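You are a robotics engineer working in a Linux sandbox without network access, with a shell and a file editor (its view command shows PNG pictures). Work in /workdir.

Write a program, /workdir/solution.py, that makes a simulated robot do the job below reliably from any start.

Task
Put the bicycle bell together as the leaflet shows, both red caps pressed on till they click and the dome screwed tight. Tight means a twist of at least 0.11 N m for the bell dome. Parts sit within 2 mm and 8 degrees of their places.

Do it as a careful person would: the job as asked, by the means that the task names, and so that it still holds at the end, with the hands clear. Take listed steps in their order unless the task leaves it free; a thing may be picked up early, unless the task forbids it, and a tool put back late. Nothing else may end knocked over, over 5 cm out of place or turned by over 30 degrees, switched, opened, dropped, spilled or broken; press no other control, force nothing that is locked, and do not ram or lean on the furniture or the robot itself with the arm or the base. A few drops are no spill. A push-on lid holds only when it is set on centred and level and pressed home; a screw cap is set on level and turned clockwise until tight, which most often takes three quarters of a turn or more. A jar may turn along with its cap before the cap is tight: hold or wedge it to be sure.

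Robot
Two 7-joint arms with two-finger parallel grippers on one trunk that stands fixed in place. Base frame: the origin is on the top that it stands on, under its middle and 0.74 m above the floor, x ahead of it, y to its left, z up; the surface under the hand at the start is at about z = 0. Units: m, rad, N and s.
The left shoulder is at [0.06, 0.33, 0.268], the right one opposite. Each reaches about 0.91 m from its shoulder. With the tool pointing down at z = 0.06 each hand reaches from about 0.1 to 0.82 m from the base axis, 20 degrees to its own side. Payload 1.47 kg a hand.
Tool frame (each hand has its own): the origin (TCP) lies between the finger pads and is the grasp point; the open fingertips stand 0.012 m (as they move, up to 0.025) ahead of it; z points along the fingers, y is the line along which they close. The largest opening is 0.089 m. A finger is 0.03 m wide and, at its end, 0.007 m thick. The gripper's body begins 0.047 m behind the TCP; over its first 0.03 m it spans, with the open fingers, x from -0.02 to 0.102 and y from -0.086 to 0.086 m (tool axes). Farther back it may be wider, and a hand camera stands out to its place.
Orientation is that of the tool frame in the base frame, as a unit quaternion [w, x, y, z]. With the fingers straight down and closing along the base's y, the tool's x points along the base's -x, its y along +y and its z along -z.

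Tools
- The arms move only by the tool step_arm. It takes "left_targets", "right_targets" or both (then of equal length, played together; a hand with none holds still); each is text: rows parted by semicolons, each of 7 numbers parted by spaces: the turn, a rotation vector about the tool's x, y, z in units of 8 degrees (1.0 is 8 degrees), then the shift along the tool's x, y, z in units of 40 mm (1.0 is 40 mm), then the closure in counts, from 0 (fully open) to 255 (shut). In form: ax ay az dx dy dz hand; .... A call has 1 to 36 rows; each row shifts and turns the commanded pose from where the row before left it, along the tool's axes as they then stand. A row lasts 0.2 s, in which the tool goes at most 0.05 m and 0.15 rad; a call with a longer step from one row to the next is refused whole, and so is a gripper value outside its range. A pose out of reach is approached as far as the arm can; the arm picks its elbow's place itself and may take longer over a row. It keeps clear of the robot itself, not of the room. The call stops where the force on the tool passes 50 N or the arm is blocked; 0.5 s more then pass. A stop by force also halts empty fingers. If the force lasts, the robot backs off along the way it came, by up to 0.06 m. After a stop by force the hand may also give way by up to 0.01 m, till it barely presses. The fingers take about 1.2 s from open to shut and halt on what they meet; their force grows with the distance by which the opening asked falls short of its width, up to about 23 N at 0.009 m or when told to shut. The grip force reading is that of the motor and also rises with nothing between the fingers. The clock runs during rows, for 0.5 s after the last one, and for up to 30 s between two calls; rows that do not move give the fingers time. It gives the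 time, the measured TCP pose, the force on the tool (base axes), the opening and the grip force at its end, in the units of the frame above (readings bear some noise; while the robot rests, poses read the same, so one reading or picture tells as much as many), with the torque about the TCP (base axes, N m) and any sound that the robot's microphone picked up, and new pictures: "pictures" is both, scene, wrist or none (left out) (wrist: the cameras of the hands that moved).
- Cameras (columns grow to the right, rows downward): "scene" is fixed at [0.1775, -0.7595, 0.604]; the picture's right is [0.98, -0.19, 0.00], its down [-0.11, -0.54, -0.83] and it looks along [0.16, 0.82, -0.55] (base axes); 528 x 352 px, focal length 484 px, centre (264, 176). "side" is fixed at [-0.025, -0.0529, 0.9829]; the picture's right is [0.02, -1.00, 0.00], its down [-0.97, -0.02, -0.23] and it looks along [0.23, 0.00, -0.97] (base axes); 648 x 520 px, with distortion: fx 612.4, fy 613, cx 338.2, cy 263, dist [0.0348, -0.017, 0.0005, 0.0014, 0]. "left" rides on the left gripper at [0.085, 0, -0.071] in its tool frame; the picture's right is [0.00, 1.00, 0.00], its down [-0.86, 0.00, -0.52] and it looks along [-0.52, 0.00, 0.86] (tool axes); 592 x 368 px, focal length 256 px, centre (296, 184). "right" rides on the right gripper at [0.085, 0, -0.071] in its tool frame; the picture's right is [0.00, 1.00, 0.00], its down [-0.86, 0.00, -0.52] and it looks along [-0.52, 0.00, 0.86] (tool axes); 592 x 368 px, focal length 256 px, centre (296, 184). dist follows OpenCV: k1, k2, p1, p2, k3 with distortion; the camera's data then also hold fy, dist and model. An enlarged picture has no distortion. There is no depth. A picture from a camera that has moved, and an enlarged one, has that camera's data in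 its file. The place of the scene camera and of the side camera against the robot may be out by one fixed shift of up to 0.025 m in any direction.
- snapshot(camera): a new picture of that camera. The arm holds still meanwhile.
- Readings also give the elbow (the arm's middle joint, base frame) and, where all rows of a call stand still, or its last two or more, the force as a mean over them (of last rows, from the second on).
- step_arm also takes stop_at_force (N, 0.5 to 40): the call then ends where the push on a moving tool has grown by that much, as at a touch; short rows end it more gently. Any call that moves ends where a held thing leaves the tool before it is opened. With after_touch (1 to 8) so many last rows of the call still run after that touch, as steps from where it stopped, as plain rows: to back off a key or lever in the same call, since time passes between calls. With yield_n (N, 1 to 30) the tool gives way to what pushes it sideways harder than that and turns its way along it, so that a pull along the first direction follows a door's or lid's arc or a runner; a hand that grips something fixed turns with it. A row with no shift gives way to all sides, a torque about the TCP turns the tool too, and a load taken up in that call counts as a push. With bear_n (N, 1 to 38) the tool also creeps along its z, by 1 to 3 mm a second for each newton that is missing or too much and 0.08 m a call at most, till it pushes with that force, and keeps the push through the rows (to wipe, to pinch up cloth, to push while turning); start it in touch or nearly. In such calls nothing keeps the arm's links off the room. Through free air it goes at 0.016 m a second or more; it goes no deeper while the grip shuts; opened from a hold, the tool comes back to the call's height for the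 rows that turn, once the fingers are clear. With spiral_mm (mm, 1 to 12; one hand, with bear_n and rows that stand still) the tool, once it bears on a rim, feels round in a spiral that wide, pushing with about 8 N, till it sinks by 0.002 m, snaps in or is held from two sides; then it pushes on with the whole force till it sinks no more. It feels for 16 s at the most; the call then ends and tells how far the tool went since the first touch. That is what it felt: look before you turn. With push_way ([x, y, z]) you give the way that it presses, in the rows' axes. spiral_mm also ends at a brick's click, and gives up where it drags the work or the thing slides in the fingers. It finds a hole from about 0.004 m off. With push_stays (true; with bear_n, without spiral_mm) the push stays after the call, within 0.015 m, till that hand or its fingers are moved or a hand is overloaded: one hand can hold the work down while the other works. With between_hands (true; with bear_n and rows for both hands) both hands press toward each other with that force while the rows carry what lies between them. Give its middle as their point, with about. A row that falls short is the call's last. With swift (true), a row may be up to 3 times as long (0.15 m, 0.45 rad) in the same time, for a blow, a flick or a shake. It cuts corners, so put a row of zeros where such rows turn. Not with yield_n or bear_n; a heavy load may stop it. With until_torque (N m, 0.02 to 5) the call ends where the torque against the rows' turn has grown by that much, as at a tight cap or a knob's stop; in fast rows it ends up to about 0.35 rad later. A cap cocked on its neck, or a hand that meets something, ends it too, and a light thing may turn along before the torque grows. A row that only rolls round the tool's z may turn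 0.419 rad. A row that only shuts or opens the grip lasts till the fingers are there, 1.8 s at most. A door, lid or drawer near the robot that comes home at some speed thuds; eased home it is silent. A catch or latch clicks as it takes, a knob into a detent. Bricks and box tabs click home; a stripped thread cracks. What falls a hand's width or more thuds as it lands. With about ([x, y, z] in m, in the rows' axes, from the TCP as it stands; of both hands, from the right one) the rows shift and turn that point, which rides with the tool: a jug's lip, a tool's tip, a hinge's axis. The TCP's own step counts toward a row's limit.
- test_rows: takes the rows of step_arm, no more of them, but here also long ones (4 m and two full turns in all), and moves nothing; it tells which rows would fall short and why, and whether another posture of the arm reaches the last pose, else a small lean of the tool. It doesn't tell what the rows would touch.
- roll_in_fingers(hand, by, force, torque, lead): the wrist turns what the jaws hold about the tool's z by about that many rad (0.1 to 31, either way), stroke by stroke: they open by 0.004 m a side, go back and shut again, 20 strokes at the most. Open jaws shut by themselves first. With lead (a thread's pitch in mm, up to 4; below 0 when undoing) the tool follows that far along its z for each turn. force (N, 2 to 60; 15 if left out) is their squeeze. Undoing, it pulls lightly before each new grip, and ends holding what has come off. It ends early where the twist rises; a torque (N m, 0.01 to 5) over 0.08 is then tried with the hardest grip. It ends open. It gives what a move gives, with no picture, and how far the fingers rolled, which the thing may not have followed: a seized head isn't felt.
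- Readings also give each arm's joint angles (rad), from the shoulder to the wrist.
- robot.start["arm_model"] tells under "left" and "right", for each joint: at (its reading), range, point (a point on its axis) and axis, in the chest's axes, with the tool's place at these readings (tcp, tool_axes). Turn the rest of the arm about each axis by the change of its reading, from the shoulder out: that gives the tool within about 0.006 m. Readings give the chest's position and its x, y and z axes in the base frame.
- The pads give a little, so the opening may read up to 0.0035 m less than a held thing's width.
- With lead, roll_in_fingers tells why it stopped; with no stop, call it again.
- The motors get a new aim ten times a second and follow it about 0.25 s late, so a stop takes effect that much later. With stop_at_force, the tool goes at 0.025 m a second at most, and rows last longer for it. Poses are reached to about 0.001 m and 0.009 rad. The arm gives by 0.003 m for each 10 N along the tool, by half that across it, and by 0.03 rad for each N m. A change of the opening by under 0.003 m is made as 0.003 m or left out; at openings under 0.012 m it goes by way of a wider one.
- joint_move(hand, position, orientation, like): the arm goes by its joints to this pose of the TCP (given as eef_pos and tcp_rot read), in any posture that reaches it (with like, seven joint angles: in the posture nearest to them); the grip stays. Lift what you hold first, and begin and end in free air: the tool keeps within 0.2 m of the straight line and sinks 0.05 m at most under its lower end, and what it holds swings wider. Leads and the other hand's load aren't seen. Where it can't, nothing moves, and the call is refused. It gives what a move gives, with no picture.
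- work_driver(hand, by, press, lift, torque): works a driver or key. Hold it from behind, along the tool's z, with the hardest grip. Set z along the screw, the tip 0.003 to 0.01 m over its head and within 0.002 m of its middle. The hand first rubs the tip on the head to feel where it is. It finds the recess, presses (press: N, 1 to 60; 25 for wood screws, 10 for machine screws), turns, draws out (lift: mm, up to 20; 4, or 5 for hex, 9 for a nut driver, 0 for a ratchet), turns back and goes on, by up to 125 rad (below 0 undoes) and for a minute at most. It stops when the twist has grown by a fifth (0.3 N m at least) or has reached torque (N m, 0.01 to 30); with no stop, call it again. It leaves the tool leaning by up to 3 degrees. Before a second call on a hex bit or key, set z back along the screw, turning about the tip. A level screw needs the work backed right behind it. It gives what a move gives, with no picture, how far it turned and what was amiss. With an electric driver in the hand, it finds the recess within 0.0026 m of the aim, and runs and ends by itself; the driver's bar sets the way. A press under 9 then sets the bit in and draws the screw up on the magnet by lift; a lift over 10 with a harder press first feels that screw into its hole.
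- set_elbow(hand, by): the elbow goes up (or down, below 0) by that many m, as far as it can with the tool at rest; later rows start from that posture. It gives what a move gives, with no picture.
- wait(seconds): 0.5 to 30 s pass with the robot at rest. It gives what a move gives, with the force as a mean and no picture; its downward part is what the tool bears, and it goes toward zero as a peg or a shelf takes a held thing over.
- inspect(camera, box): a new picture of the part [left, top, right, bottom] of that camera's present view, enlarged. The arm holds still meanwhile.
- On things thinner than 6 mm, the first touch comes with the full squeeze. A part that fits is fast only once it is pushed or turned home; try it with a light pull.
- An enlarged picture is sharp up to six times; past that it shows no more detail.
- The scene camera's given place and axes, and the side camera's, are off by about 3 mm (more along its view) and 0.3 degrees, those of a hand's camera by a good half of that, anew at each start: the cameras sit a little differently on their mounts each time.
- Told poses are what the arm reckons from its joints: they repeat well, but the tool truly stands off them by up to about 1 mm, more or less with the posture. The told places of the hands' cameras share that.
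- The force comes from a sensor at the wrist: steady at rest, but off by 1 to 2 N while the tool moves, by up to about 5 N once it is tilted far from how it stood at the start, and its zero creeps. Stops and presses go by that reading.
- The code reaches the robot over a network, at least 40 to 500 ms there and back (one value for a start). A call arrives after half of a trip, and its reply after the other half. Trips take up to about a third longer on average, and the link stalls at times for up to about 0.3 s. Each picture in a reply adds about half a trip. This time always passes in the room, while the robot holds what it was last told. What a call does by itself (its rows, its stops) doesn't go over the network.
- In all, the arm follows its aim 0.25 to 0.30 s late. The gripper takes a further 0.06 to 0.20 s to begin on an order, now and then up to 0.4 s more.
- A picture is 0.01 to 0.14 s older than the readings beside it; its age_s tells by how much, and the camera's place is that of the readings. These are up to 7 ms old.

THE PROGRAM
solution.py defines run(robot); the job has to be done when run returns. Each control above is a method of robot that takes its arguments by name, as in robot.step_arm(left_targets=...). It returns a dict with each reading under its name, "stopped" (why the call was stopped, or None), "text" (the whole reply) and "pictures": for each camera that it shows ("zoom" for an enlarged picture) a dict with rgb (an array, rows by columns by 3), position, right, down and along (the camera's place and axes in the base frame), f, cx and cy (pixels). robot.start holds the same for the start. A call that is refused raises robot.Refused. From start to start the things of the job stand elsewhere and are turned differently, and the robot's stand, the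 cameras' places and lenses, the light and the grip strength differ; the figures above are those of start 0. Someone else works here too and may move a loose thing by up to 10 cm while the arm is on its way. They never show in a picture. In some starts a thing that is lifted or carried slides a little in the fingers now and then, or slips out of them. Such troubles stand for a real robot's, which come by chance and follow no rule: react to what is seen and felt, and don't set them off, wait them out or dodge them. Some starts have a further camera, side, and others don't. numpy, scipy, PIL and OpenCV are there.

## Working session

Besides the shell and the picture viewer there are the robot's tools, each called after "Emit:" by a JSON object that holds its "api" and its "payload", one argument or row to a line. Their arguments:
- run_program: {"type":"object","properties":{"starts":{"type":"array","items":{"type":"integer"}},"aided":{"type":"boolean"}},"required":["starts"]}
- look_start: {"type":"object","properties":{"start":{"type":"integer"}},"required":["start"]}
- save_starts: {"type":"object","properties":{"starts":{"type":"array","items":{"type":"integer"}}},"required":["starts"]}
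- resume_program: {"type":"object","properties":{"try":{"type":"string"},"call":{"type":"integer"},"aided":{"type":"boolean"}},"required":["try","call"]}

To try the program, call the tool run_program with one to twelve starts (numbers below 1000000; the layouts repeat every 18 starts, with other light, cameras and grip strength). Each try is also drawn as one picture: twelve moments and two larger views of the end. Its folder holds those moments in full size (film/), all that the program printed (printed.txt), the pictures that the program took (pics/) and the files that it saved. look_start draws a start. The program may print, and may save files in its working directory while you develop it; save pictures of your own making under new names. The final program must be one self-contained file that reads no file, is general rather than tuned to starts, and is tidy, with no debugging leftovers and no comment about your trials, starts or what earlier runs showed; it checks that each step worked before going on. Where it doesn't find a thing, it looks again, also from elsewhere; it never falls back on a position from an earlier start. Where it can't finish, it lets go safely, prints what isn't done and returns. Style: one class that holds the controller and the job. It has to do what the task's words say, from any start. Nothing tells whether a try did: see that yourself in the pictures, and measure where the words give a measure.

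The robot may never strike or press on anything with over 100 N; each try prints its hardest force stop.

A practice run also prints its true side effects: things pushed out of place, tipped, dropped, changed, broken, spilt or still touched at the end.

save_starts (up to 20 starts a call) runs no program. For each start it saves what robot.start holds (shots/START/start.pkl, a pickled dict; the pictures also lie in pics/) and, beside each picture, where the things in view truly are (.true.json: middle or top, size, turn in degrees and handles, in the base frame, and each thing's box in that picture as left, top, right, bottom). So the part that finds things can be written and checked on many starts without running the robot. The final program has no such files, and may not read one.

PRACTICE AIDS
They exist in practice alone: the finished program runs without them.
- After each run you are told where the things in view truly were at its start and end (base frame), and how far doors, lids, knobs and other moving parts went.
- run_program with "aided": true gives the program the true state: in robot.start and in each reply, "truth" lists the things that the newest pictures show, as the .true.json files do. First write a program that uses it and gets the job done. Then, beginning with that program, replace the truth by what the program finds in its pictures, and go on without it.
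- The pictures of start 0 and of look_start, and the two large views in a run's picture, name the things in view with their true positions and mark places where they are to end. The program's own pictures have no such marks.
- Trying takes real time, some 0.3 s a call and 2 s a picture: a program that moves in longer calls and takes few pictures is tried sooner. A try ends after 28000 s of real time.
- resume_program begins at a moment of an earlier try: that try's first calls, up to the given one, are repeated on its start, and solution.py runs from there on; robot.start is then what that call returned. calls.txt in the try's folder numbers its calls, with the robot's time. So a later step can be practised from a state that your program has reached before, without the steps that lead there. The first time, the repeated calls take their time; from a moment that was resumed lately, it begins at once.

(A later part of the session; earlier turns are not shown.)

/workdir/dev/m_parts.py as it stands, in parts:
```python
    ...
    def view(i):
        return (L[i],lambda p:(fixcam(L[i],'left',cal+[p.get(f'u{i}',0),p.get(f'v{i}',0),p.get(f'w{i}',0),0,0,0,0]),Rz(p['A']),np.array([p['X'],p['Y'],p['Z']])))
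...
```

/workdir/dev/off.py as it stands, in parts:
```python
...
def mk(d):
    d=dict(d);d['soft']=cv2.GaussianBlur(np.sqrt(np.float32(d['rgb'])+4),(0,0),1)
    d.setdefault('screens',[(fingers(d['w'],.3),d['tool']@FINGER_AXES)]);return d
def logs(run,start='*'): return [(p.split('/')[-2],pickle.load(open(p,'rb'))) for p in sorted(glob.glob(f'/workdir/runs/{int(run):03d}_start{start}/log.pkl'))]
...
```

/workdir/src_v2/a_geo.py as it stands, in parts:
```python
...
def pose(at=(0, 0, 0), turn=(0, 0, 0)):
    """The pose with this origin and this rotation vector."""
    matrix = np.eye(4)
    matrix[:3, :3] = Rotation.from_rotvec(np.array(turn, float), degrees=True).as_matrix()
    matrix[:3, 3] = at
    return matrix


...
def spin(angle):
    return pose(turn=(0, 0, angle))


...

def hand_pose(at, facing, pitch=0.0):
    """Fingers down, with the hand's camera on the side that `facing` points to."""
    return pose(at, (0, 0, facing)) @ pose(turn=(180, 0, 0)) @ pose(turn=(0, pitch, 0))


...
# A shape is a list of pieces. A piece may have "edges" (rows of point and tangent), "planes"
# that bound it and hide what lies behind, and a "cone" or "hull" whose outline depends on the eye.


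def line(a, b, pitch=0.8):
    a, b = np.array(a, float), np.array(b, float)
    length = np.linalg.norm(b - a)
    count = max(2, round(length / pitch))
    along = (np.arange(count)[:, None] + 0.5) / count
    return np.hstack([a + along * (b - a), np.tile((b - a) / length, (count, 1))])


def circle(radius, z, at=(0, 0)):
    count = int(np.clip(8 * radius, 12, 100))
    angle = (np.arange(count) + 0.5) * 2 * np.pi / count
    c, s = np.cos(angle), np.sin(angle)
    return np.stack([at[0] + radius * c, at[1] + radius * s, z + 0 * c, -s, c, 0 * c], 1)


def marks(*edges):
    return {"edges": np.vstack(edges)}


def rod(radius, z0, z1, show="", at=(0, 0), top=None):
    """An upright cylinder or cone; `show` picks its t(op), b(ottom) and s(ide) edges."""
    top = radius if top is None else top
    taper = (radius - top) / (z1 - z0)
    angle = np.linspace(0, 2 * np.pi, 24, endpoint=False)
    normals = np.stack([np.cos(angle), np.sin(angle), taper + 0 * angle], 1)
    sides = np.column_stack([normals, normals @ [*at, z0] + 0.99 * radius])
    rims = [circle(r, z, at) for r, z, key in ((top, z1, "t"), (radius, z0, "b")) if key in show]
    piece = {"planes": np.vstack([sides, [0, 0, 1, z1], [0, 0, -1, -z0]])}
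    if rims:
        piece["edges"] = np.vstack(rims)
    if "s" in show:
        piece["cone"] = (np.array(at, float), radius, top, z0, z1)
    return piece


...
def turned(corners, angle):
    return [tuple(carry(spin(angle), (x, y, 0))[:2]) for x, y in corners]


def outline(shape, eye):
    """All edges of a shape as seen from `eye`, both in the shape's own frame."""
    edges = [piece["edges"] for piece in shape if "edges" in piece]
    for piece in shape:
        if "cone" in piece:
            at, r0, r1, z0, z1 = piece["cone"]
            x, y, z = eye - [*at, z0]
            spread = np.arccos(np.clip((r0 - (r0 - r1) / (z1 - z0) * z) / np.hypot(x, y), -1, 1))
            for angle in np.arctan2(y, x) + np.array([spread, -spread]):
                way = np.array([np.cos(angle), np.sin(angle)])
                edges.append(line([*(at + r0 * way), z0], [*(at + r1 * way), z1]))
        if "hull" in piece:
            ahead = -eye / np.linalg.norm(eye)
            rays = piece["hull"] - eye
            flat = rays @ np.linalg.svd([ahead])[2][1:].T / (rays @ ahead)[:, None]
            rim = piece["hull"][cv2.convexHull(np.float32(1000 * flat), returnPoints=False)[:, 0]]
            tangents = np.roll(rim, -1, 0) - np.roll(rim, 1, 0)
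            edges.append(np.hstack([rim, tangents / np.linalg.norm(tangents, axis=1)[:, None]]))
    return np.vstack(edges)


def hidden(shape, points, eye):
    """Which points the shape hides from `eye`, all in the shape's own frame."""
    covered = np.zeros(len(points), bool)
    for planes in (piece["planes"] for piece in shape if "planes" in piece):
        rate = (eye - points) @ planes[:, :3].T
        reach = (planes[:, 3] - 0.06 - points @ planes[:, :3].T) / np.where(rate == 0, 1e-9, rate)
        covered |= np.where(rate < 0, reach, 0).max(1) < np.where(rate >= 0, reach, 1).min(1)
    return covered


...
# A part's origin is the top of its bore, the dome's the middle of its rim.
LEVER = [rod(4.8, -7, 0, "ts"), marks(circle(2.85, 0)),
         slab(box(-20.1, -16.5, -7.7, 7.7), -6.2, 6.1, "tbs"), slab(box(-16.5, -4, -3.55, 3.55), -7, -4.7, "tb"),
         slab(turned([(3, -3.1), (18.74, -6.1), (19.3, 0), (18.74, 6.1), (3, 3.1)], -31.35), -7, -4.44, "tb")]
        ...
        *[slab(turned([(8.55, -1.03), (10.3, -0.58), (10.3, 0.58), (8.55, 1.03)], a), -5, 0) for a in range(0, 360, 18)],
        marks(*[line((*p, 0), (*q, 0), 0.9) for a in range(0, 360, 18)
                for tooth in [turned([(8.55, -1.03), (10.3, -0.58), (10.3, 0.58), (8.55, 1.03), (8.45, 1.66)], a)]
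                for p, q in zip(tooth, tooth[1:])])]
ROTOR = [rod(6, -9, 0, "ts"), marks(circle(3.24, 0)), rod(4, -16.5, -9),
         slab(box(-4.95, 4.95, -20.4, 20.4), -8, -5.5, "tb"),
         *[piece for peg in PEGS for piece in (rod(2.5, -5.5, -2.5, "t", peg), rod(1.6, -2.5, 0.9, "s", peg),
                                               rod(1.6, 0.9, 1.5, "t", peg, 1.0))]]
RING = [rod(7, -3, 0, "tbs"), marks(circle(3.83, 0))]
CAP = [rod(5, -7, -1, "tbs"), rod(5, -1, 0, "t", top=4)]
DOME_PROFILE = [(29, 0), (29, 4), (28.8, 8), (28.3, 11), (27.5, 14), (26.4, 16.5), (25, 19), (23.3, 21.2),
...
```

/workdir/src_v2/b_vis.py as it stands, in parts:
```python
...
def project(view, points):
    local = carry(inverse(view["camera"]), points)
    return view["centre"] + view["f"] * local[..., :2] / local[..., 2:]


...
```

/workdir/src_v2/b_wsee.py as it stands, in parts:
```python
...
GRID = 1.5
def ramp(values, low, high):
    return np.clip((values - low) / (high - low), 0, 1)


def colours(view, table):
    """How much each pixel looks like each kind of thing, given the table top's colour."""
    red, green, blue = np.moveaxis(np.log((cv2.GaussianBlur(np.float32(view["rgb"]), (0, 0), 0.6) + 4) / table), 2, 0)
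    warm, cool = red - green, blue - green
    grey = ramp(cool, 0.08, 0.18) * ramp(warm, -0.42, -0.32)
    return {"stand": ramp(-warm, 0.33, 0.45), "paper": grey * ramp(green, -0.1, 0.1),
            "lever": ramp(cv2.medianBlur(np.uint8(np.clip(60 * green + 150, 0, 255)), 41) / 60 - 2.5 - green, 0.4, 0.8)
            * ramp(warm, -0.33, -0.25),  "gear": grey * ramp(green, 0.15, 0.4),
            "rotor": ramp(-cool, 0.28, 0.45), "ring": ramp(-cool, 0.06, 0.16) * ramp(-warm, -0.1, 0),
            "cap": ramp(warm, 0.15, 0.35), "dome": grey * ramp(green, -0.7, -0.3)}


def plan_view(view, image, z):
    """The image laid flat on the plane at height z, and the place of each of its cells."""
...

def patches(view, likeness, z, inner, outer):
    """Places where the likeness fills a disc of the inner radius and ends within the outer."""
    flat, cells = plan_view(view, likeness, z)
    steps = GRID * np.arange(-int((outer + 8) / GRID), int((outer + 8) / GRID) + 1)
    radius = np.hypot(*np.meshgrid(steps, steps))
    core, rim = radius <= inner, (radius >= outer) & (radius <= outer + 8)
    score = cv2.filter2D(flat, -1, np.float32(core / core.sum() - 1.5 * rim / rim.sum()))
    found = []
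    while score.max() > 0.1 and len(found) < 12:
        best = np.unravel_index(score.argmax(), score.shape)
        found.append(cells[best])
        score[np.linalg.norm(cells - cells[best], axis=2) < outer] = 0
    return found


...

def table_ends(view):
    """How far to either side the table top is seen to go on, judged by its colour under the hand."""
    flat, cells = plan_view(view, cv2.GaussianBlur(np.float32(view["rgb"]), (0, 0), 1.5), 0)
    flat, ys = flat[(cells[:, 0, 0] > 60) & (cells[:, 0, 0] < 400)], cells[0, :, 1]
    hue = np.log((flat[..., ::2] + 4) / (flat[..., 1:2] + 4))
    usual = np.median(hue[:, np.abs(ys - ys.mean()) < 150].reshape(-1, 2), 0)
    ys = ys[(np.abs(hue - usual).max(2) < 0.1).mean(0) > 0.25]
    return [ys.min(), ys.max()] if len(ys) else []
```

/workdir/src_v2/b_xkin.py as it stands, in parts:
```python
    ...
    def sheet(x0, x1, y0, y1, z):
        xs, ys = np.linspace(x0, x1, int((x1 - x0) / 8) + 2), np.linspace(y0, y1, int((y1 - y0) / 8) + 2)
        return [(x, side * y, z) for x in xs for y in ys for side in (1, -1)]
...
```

View /workdir/v/a.png

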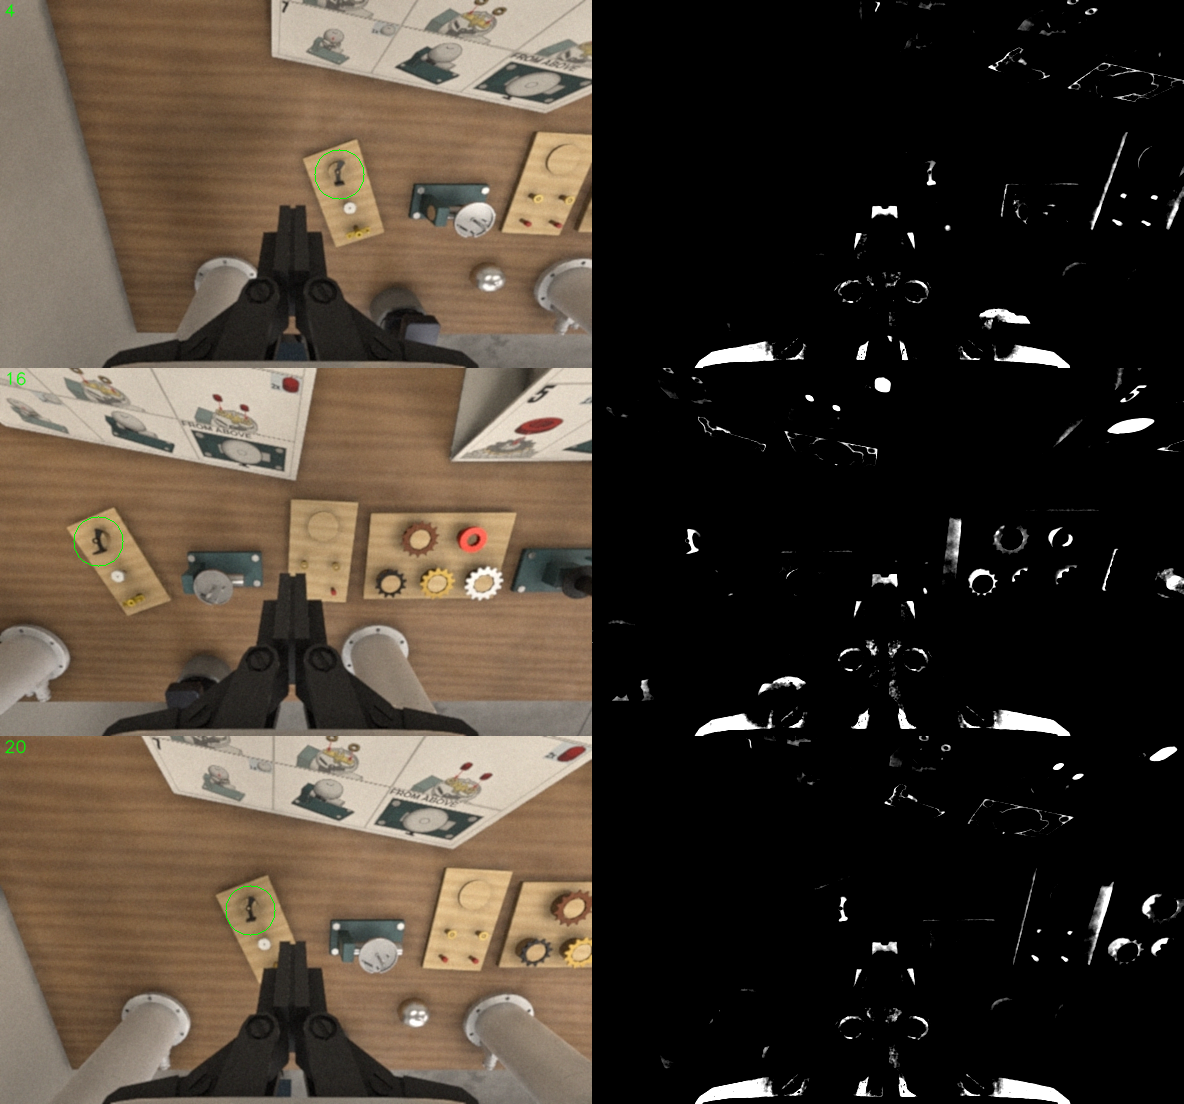

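```bash
cd /workdir; python3 - <<'E'
import re
def sub(f,a,b,n=1):
    s=open(f).read(); assert s.count(a)>=1,(f,a); open(f,'w').write(s.replace(a,b) if n==0 else s.replace(a,b,n))
g='src/a_geo.py'
sub(g,'''def hand_pose(''','''def unit(vector):
    return vector / np.linalg.norm(vector)


def ways_up(period):
    """Orientations spread evenly over all the ways that a thing with this turn of symmetry can lie."""
    tilts = [pose(turn=np.degrees(np.arccos(height)) * spin(137.5 * index)[:3, 0])
             for index, height in enumerate(np.linspace(1, -1, 130))]
    return [tilt @ spin(angle) for tilt in tilts for angle in range(0, period or 1, 20 if period > 20 else 9)]


def hand_pose(''')
sub(g,'''# that bound it and hide what lies behind, and a "cone" or "hull" whose outline depends on the eye.
''','''# that bound it and hide what lies behind, and a "cone" or "hull" whose outline depends on the eye.
# A piece that is "under" the rest shows its edges only from the side and from below.
''')
sub(g,'''def rod(radius''','''def under(piece):
    return {**piece, "under": True}


def rod(radius''')
sub(g,'''def outline(shape, eye):
    """All edges of a shape as seen from `eye`, both in the shape's own frame."""
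''','''def cogs(count, root, tip, z):
    """The outline of a gear wheel's teeth."""
    tooth = [(root, -1.03), (tip, -0.58), (tip, 0.58), (root, 1.03), *turned([(root, -1.03)], 360 / count)]
    teeth = [turned(tooth, angle) for angle in np.arange(count) * 360 / count]
    return marks(*[line((*p, z), (*q, z), 0.9) for corners in teeth for p, q in zip(corners, corners[1:])])


def outline(shape, eye):
    """All edges of a shape as seen from `eye`, both in the shape's own frame."""
    shape = [piece for piece in shape if "under" not in piece or unit(eye)[2] < 0.3]
''')
sub(g,'''            ahead = -eye / np.linalg.norm(eye)
''','''            ahead = -unit(eye)
''')
sub(g,'''def hidden(shape''','''def skin(shape):
    """Points all over a shape."""
    return np.vstack([outline(shape, np.array([99.0, 0, 0]))[:, :3], *[piece["hull"] for piece in shape if "hull" in piece]])


def hidden(shape''')
sub(g,'''LEVER = [rod(4.8, -7, 0, "ts"), marks(circle(2.85, 0)),
''','''LEVER = [rod(4.8, -7, 0, "ts"), marks(circle(2.85, 0)), under(marks(circle(2.85, -7), circle(4.8, -7.1))),
''')
s=open(g).read(); i=s.index('        marks(*[line((*p, 0), (*q, 0), 0.9)'); j=s.index('ROTOR =')
s=s[:i]+'''        cogs(20, 8.55, 10.3, 0), under(cogs(20, 8.55, 10.3, -5)),
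        under(rod(4.3, -9.5, -5, "bs")), under(marks(circle(1.8, -9.5)))]
'''+s[j:]; open(g,'w').write(s)
sub(g,'''marks(circle(3.24, 0)), rod(4, -16.5, -9),
''','''marks(circle(3.24, 0)), under(marks(circle(6, -9), circle(2.9, -16.5))),
         under(rod(4.3, -16.5, -9, "bs")),
''')
sub(g,'marks(circle(3.83, 0))]','marks(circle(3.83, 0)), under(marks(circle(3.83, -3)))]')
sub(g,'rod(5, -1, 0, "t", top=4)]','rod(5, -1, 0, "t", top=4), under(marks(circle(1.7, -7)))]')

w='src/b_wsee.py'
sub(w,'''def patches(view, likeness, z, inner, outer):
    """Places where the likeness fills a disc of the inner radius and ends within the outer."""
''','''def patches(view, likeness, z, inner, outer):
    """Places where the likeness fills a disc of the inner radius and ends within the outer, with their scores."""
''')
sub(w,'''    found = []
    while score.max() > 0.1 and len(found) < 12:
        best = np.unravel_index(score.argmax(), score.shape)
        found.append(cells[best])
''','''    found = []
    while score.max() > 0.05 and len(found) < 40:
        best = np.unravel_index(score.argmax(), score.shape)
        found.append((score[best], cells[best]))
''')
sub(w,'''def table_ends(''','''def bare_table(view, table):
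    """Places round which the table top is seen to be clear."""
    flat, cells = plan_view(view, cv2.GaussianBlur(np.float32(view["rgb"]), (0, 0), 1), 0)
    flat = np.log((flat + 4) / table)
    plain = np.abs(flat - flat[..., 1:2]).max(2) < 0.12
    plain &= np.abs(flat - cv2.GaussianBlur(flat, (0, 0), 6))[..., 1] < 0.12
    clear = cv2.distanceTransform(np.uint8(np.pad(plain, 1)), cv2.DIST_L2, 3)[1:-1, 1:-1] * GRID > 55
    return cells[::14, ::14][clear[::14, ::14], :2]


def table_ends(''')
sub(w,'''            * ramp(warm, -0.33, -0.25),  "gear"''','''            * ramp(warm, -0.33, -0.25), "gear"''')
E
cd dev; cat > t9.py <<'E'
from off import *
O=[];N=[]
for nm,LL in logs(27):
    L=[d for d in LL if d['name']=='scan' and d['f']<300][:2]
    v=mk(L[0]); im=v['rgb'].copy(); n=0
    for k,d in enumerate(L):
        u=mk(d); B=bare_table(u,np.median(np.float32(u['rgb'][60:230]).reshape(-1,3),0)+4); n+=len(B)
        for p in project(v,np.c_[B,np.zeros(len(B))]): cv2.circle(im,tuple(int(c) for c in p),3,((0,255,0),(0,0,255))[k],-1)
    O.append(im);N.append(f'{nm[-3:]} {n}')
sheet(O,N,4,scale=.7)
E
python3 t9.py
```

```text
(no output)
```

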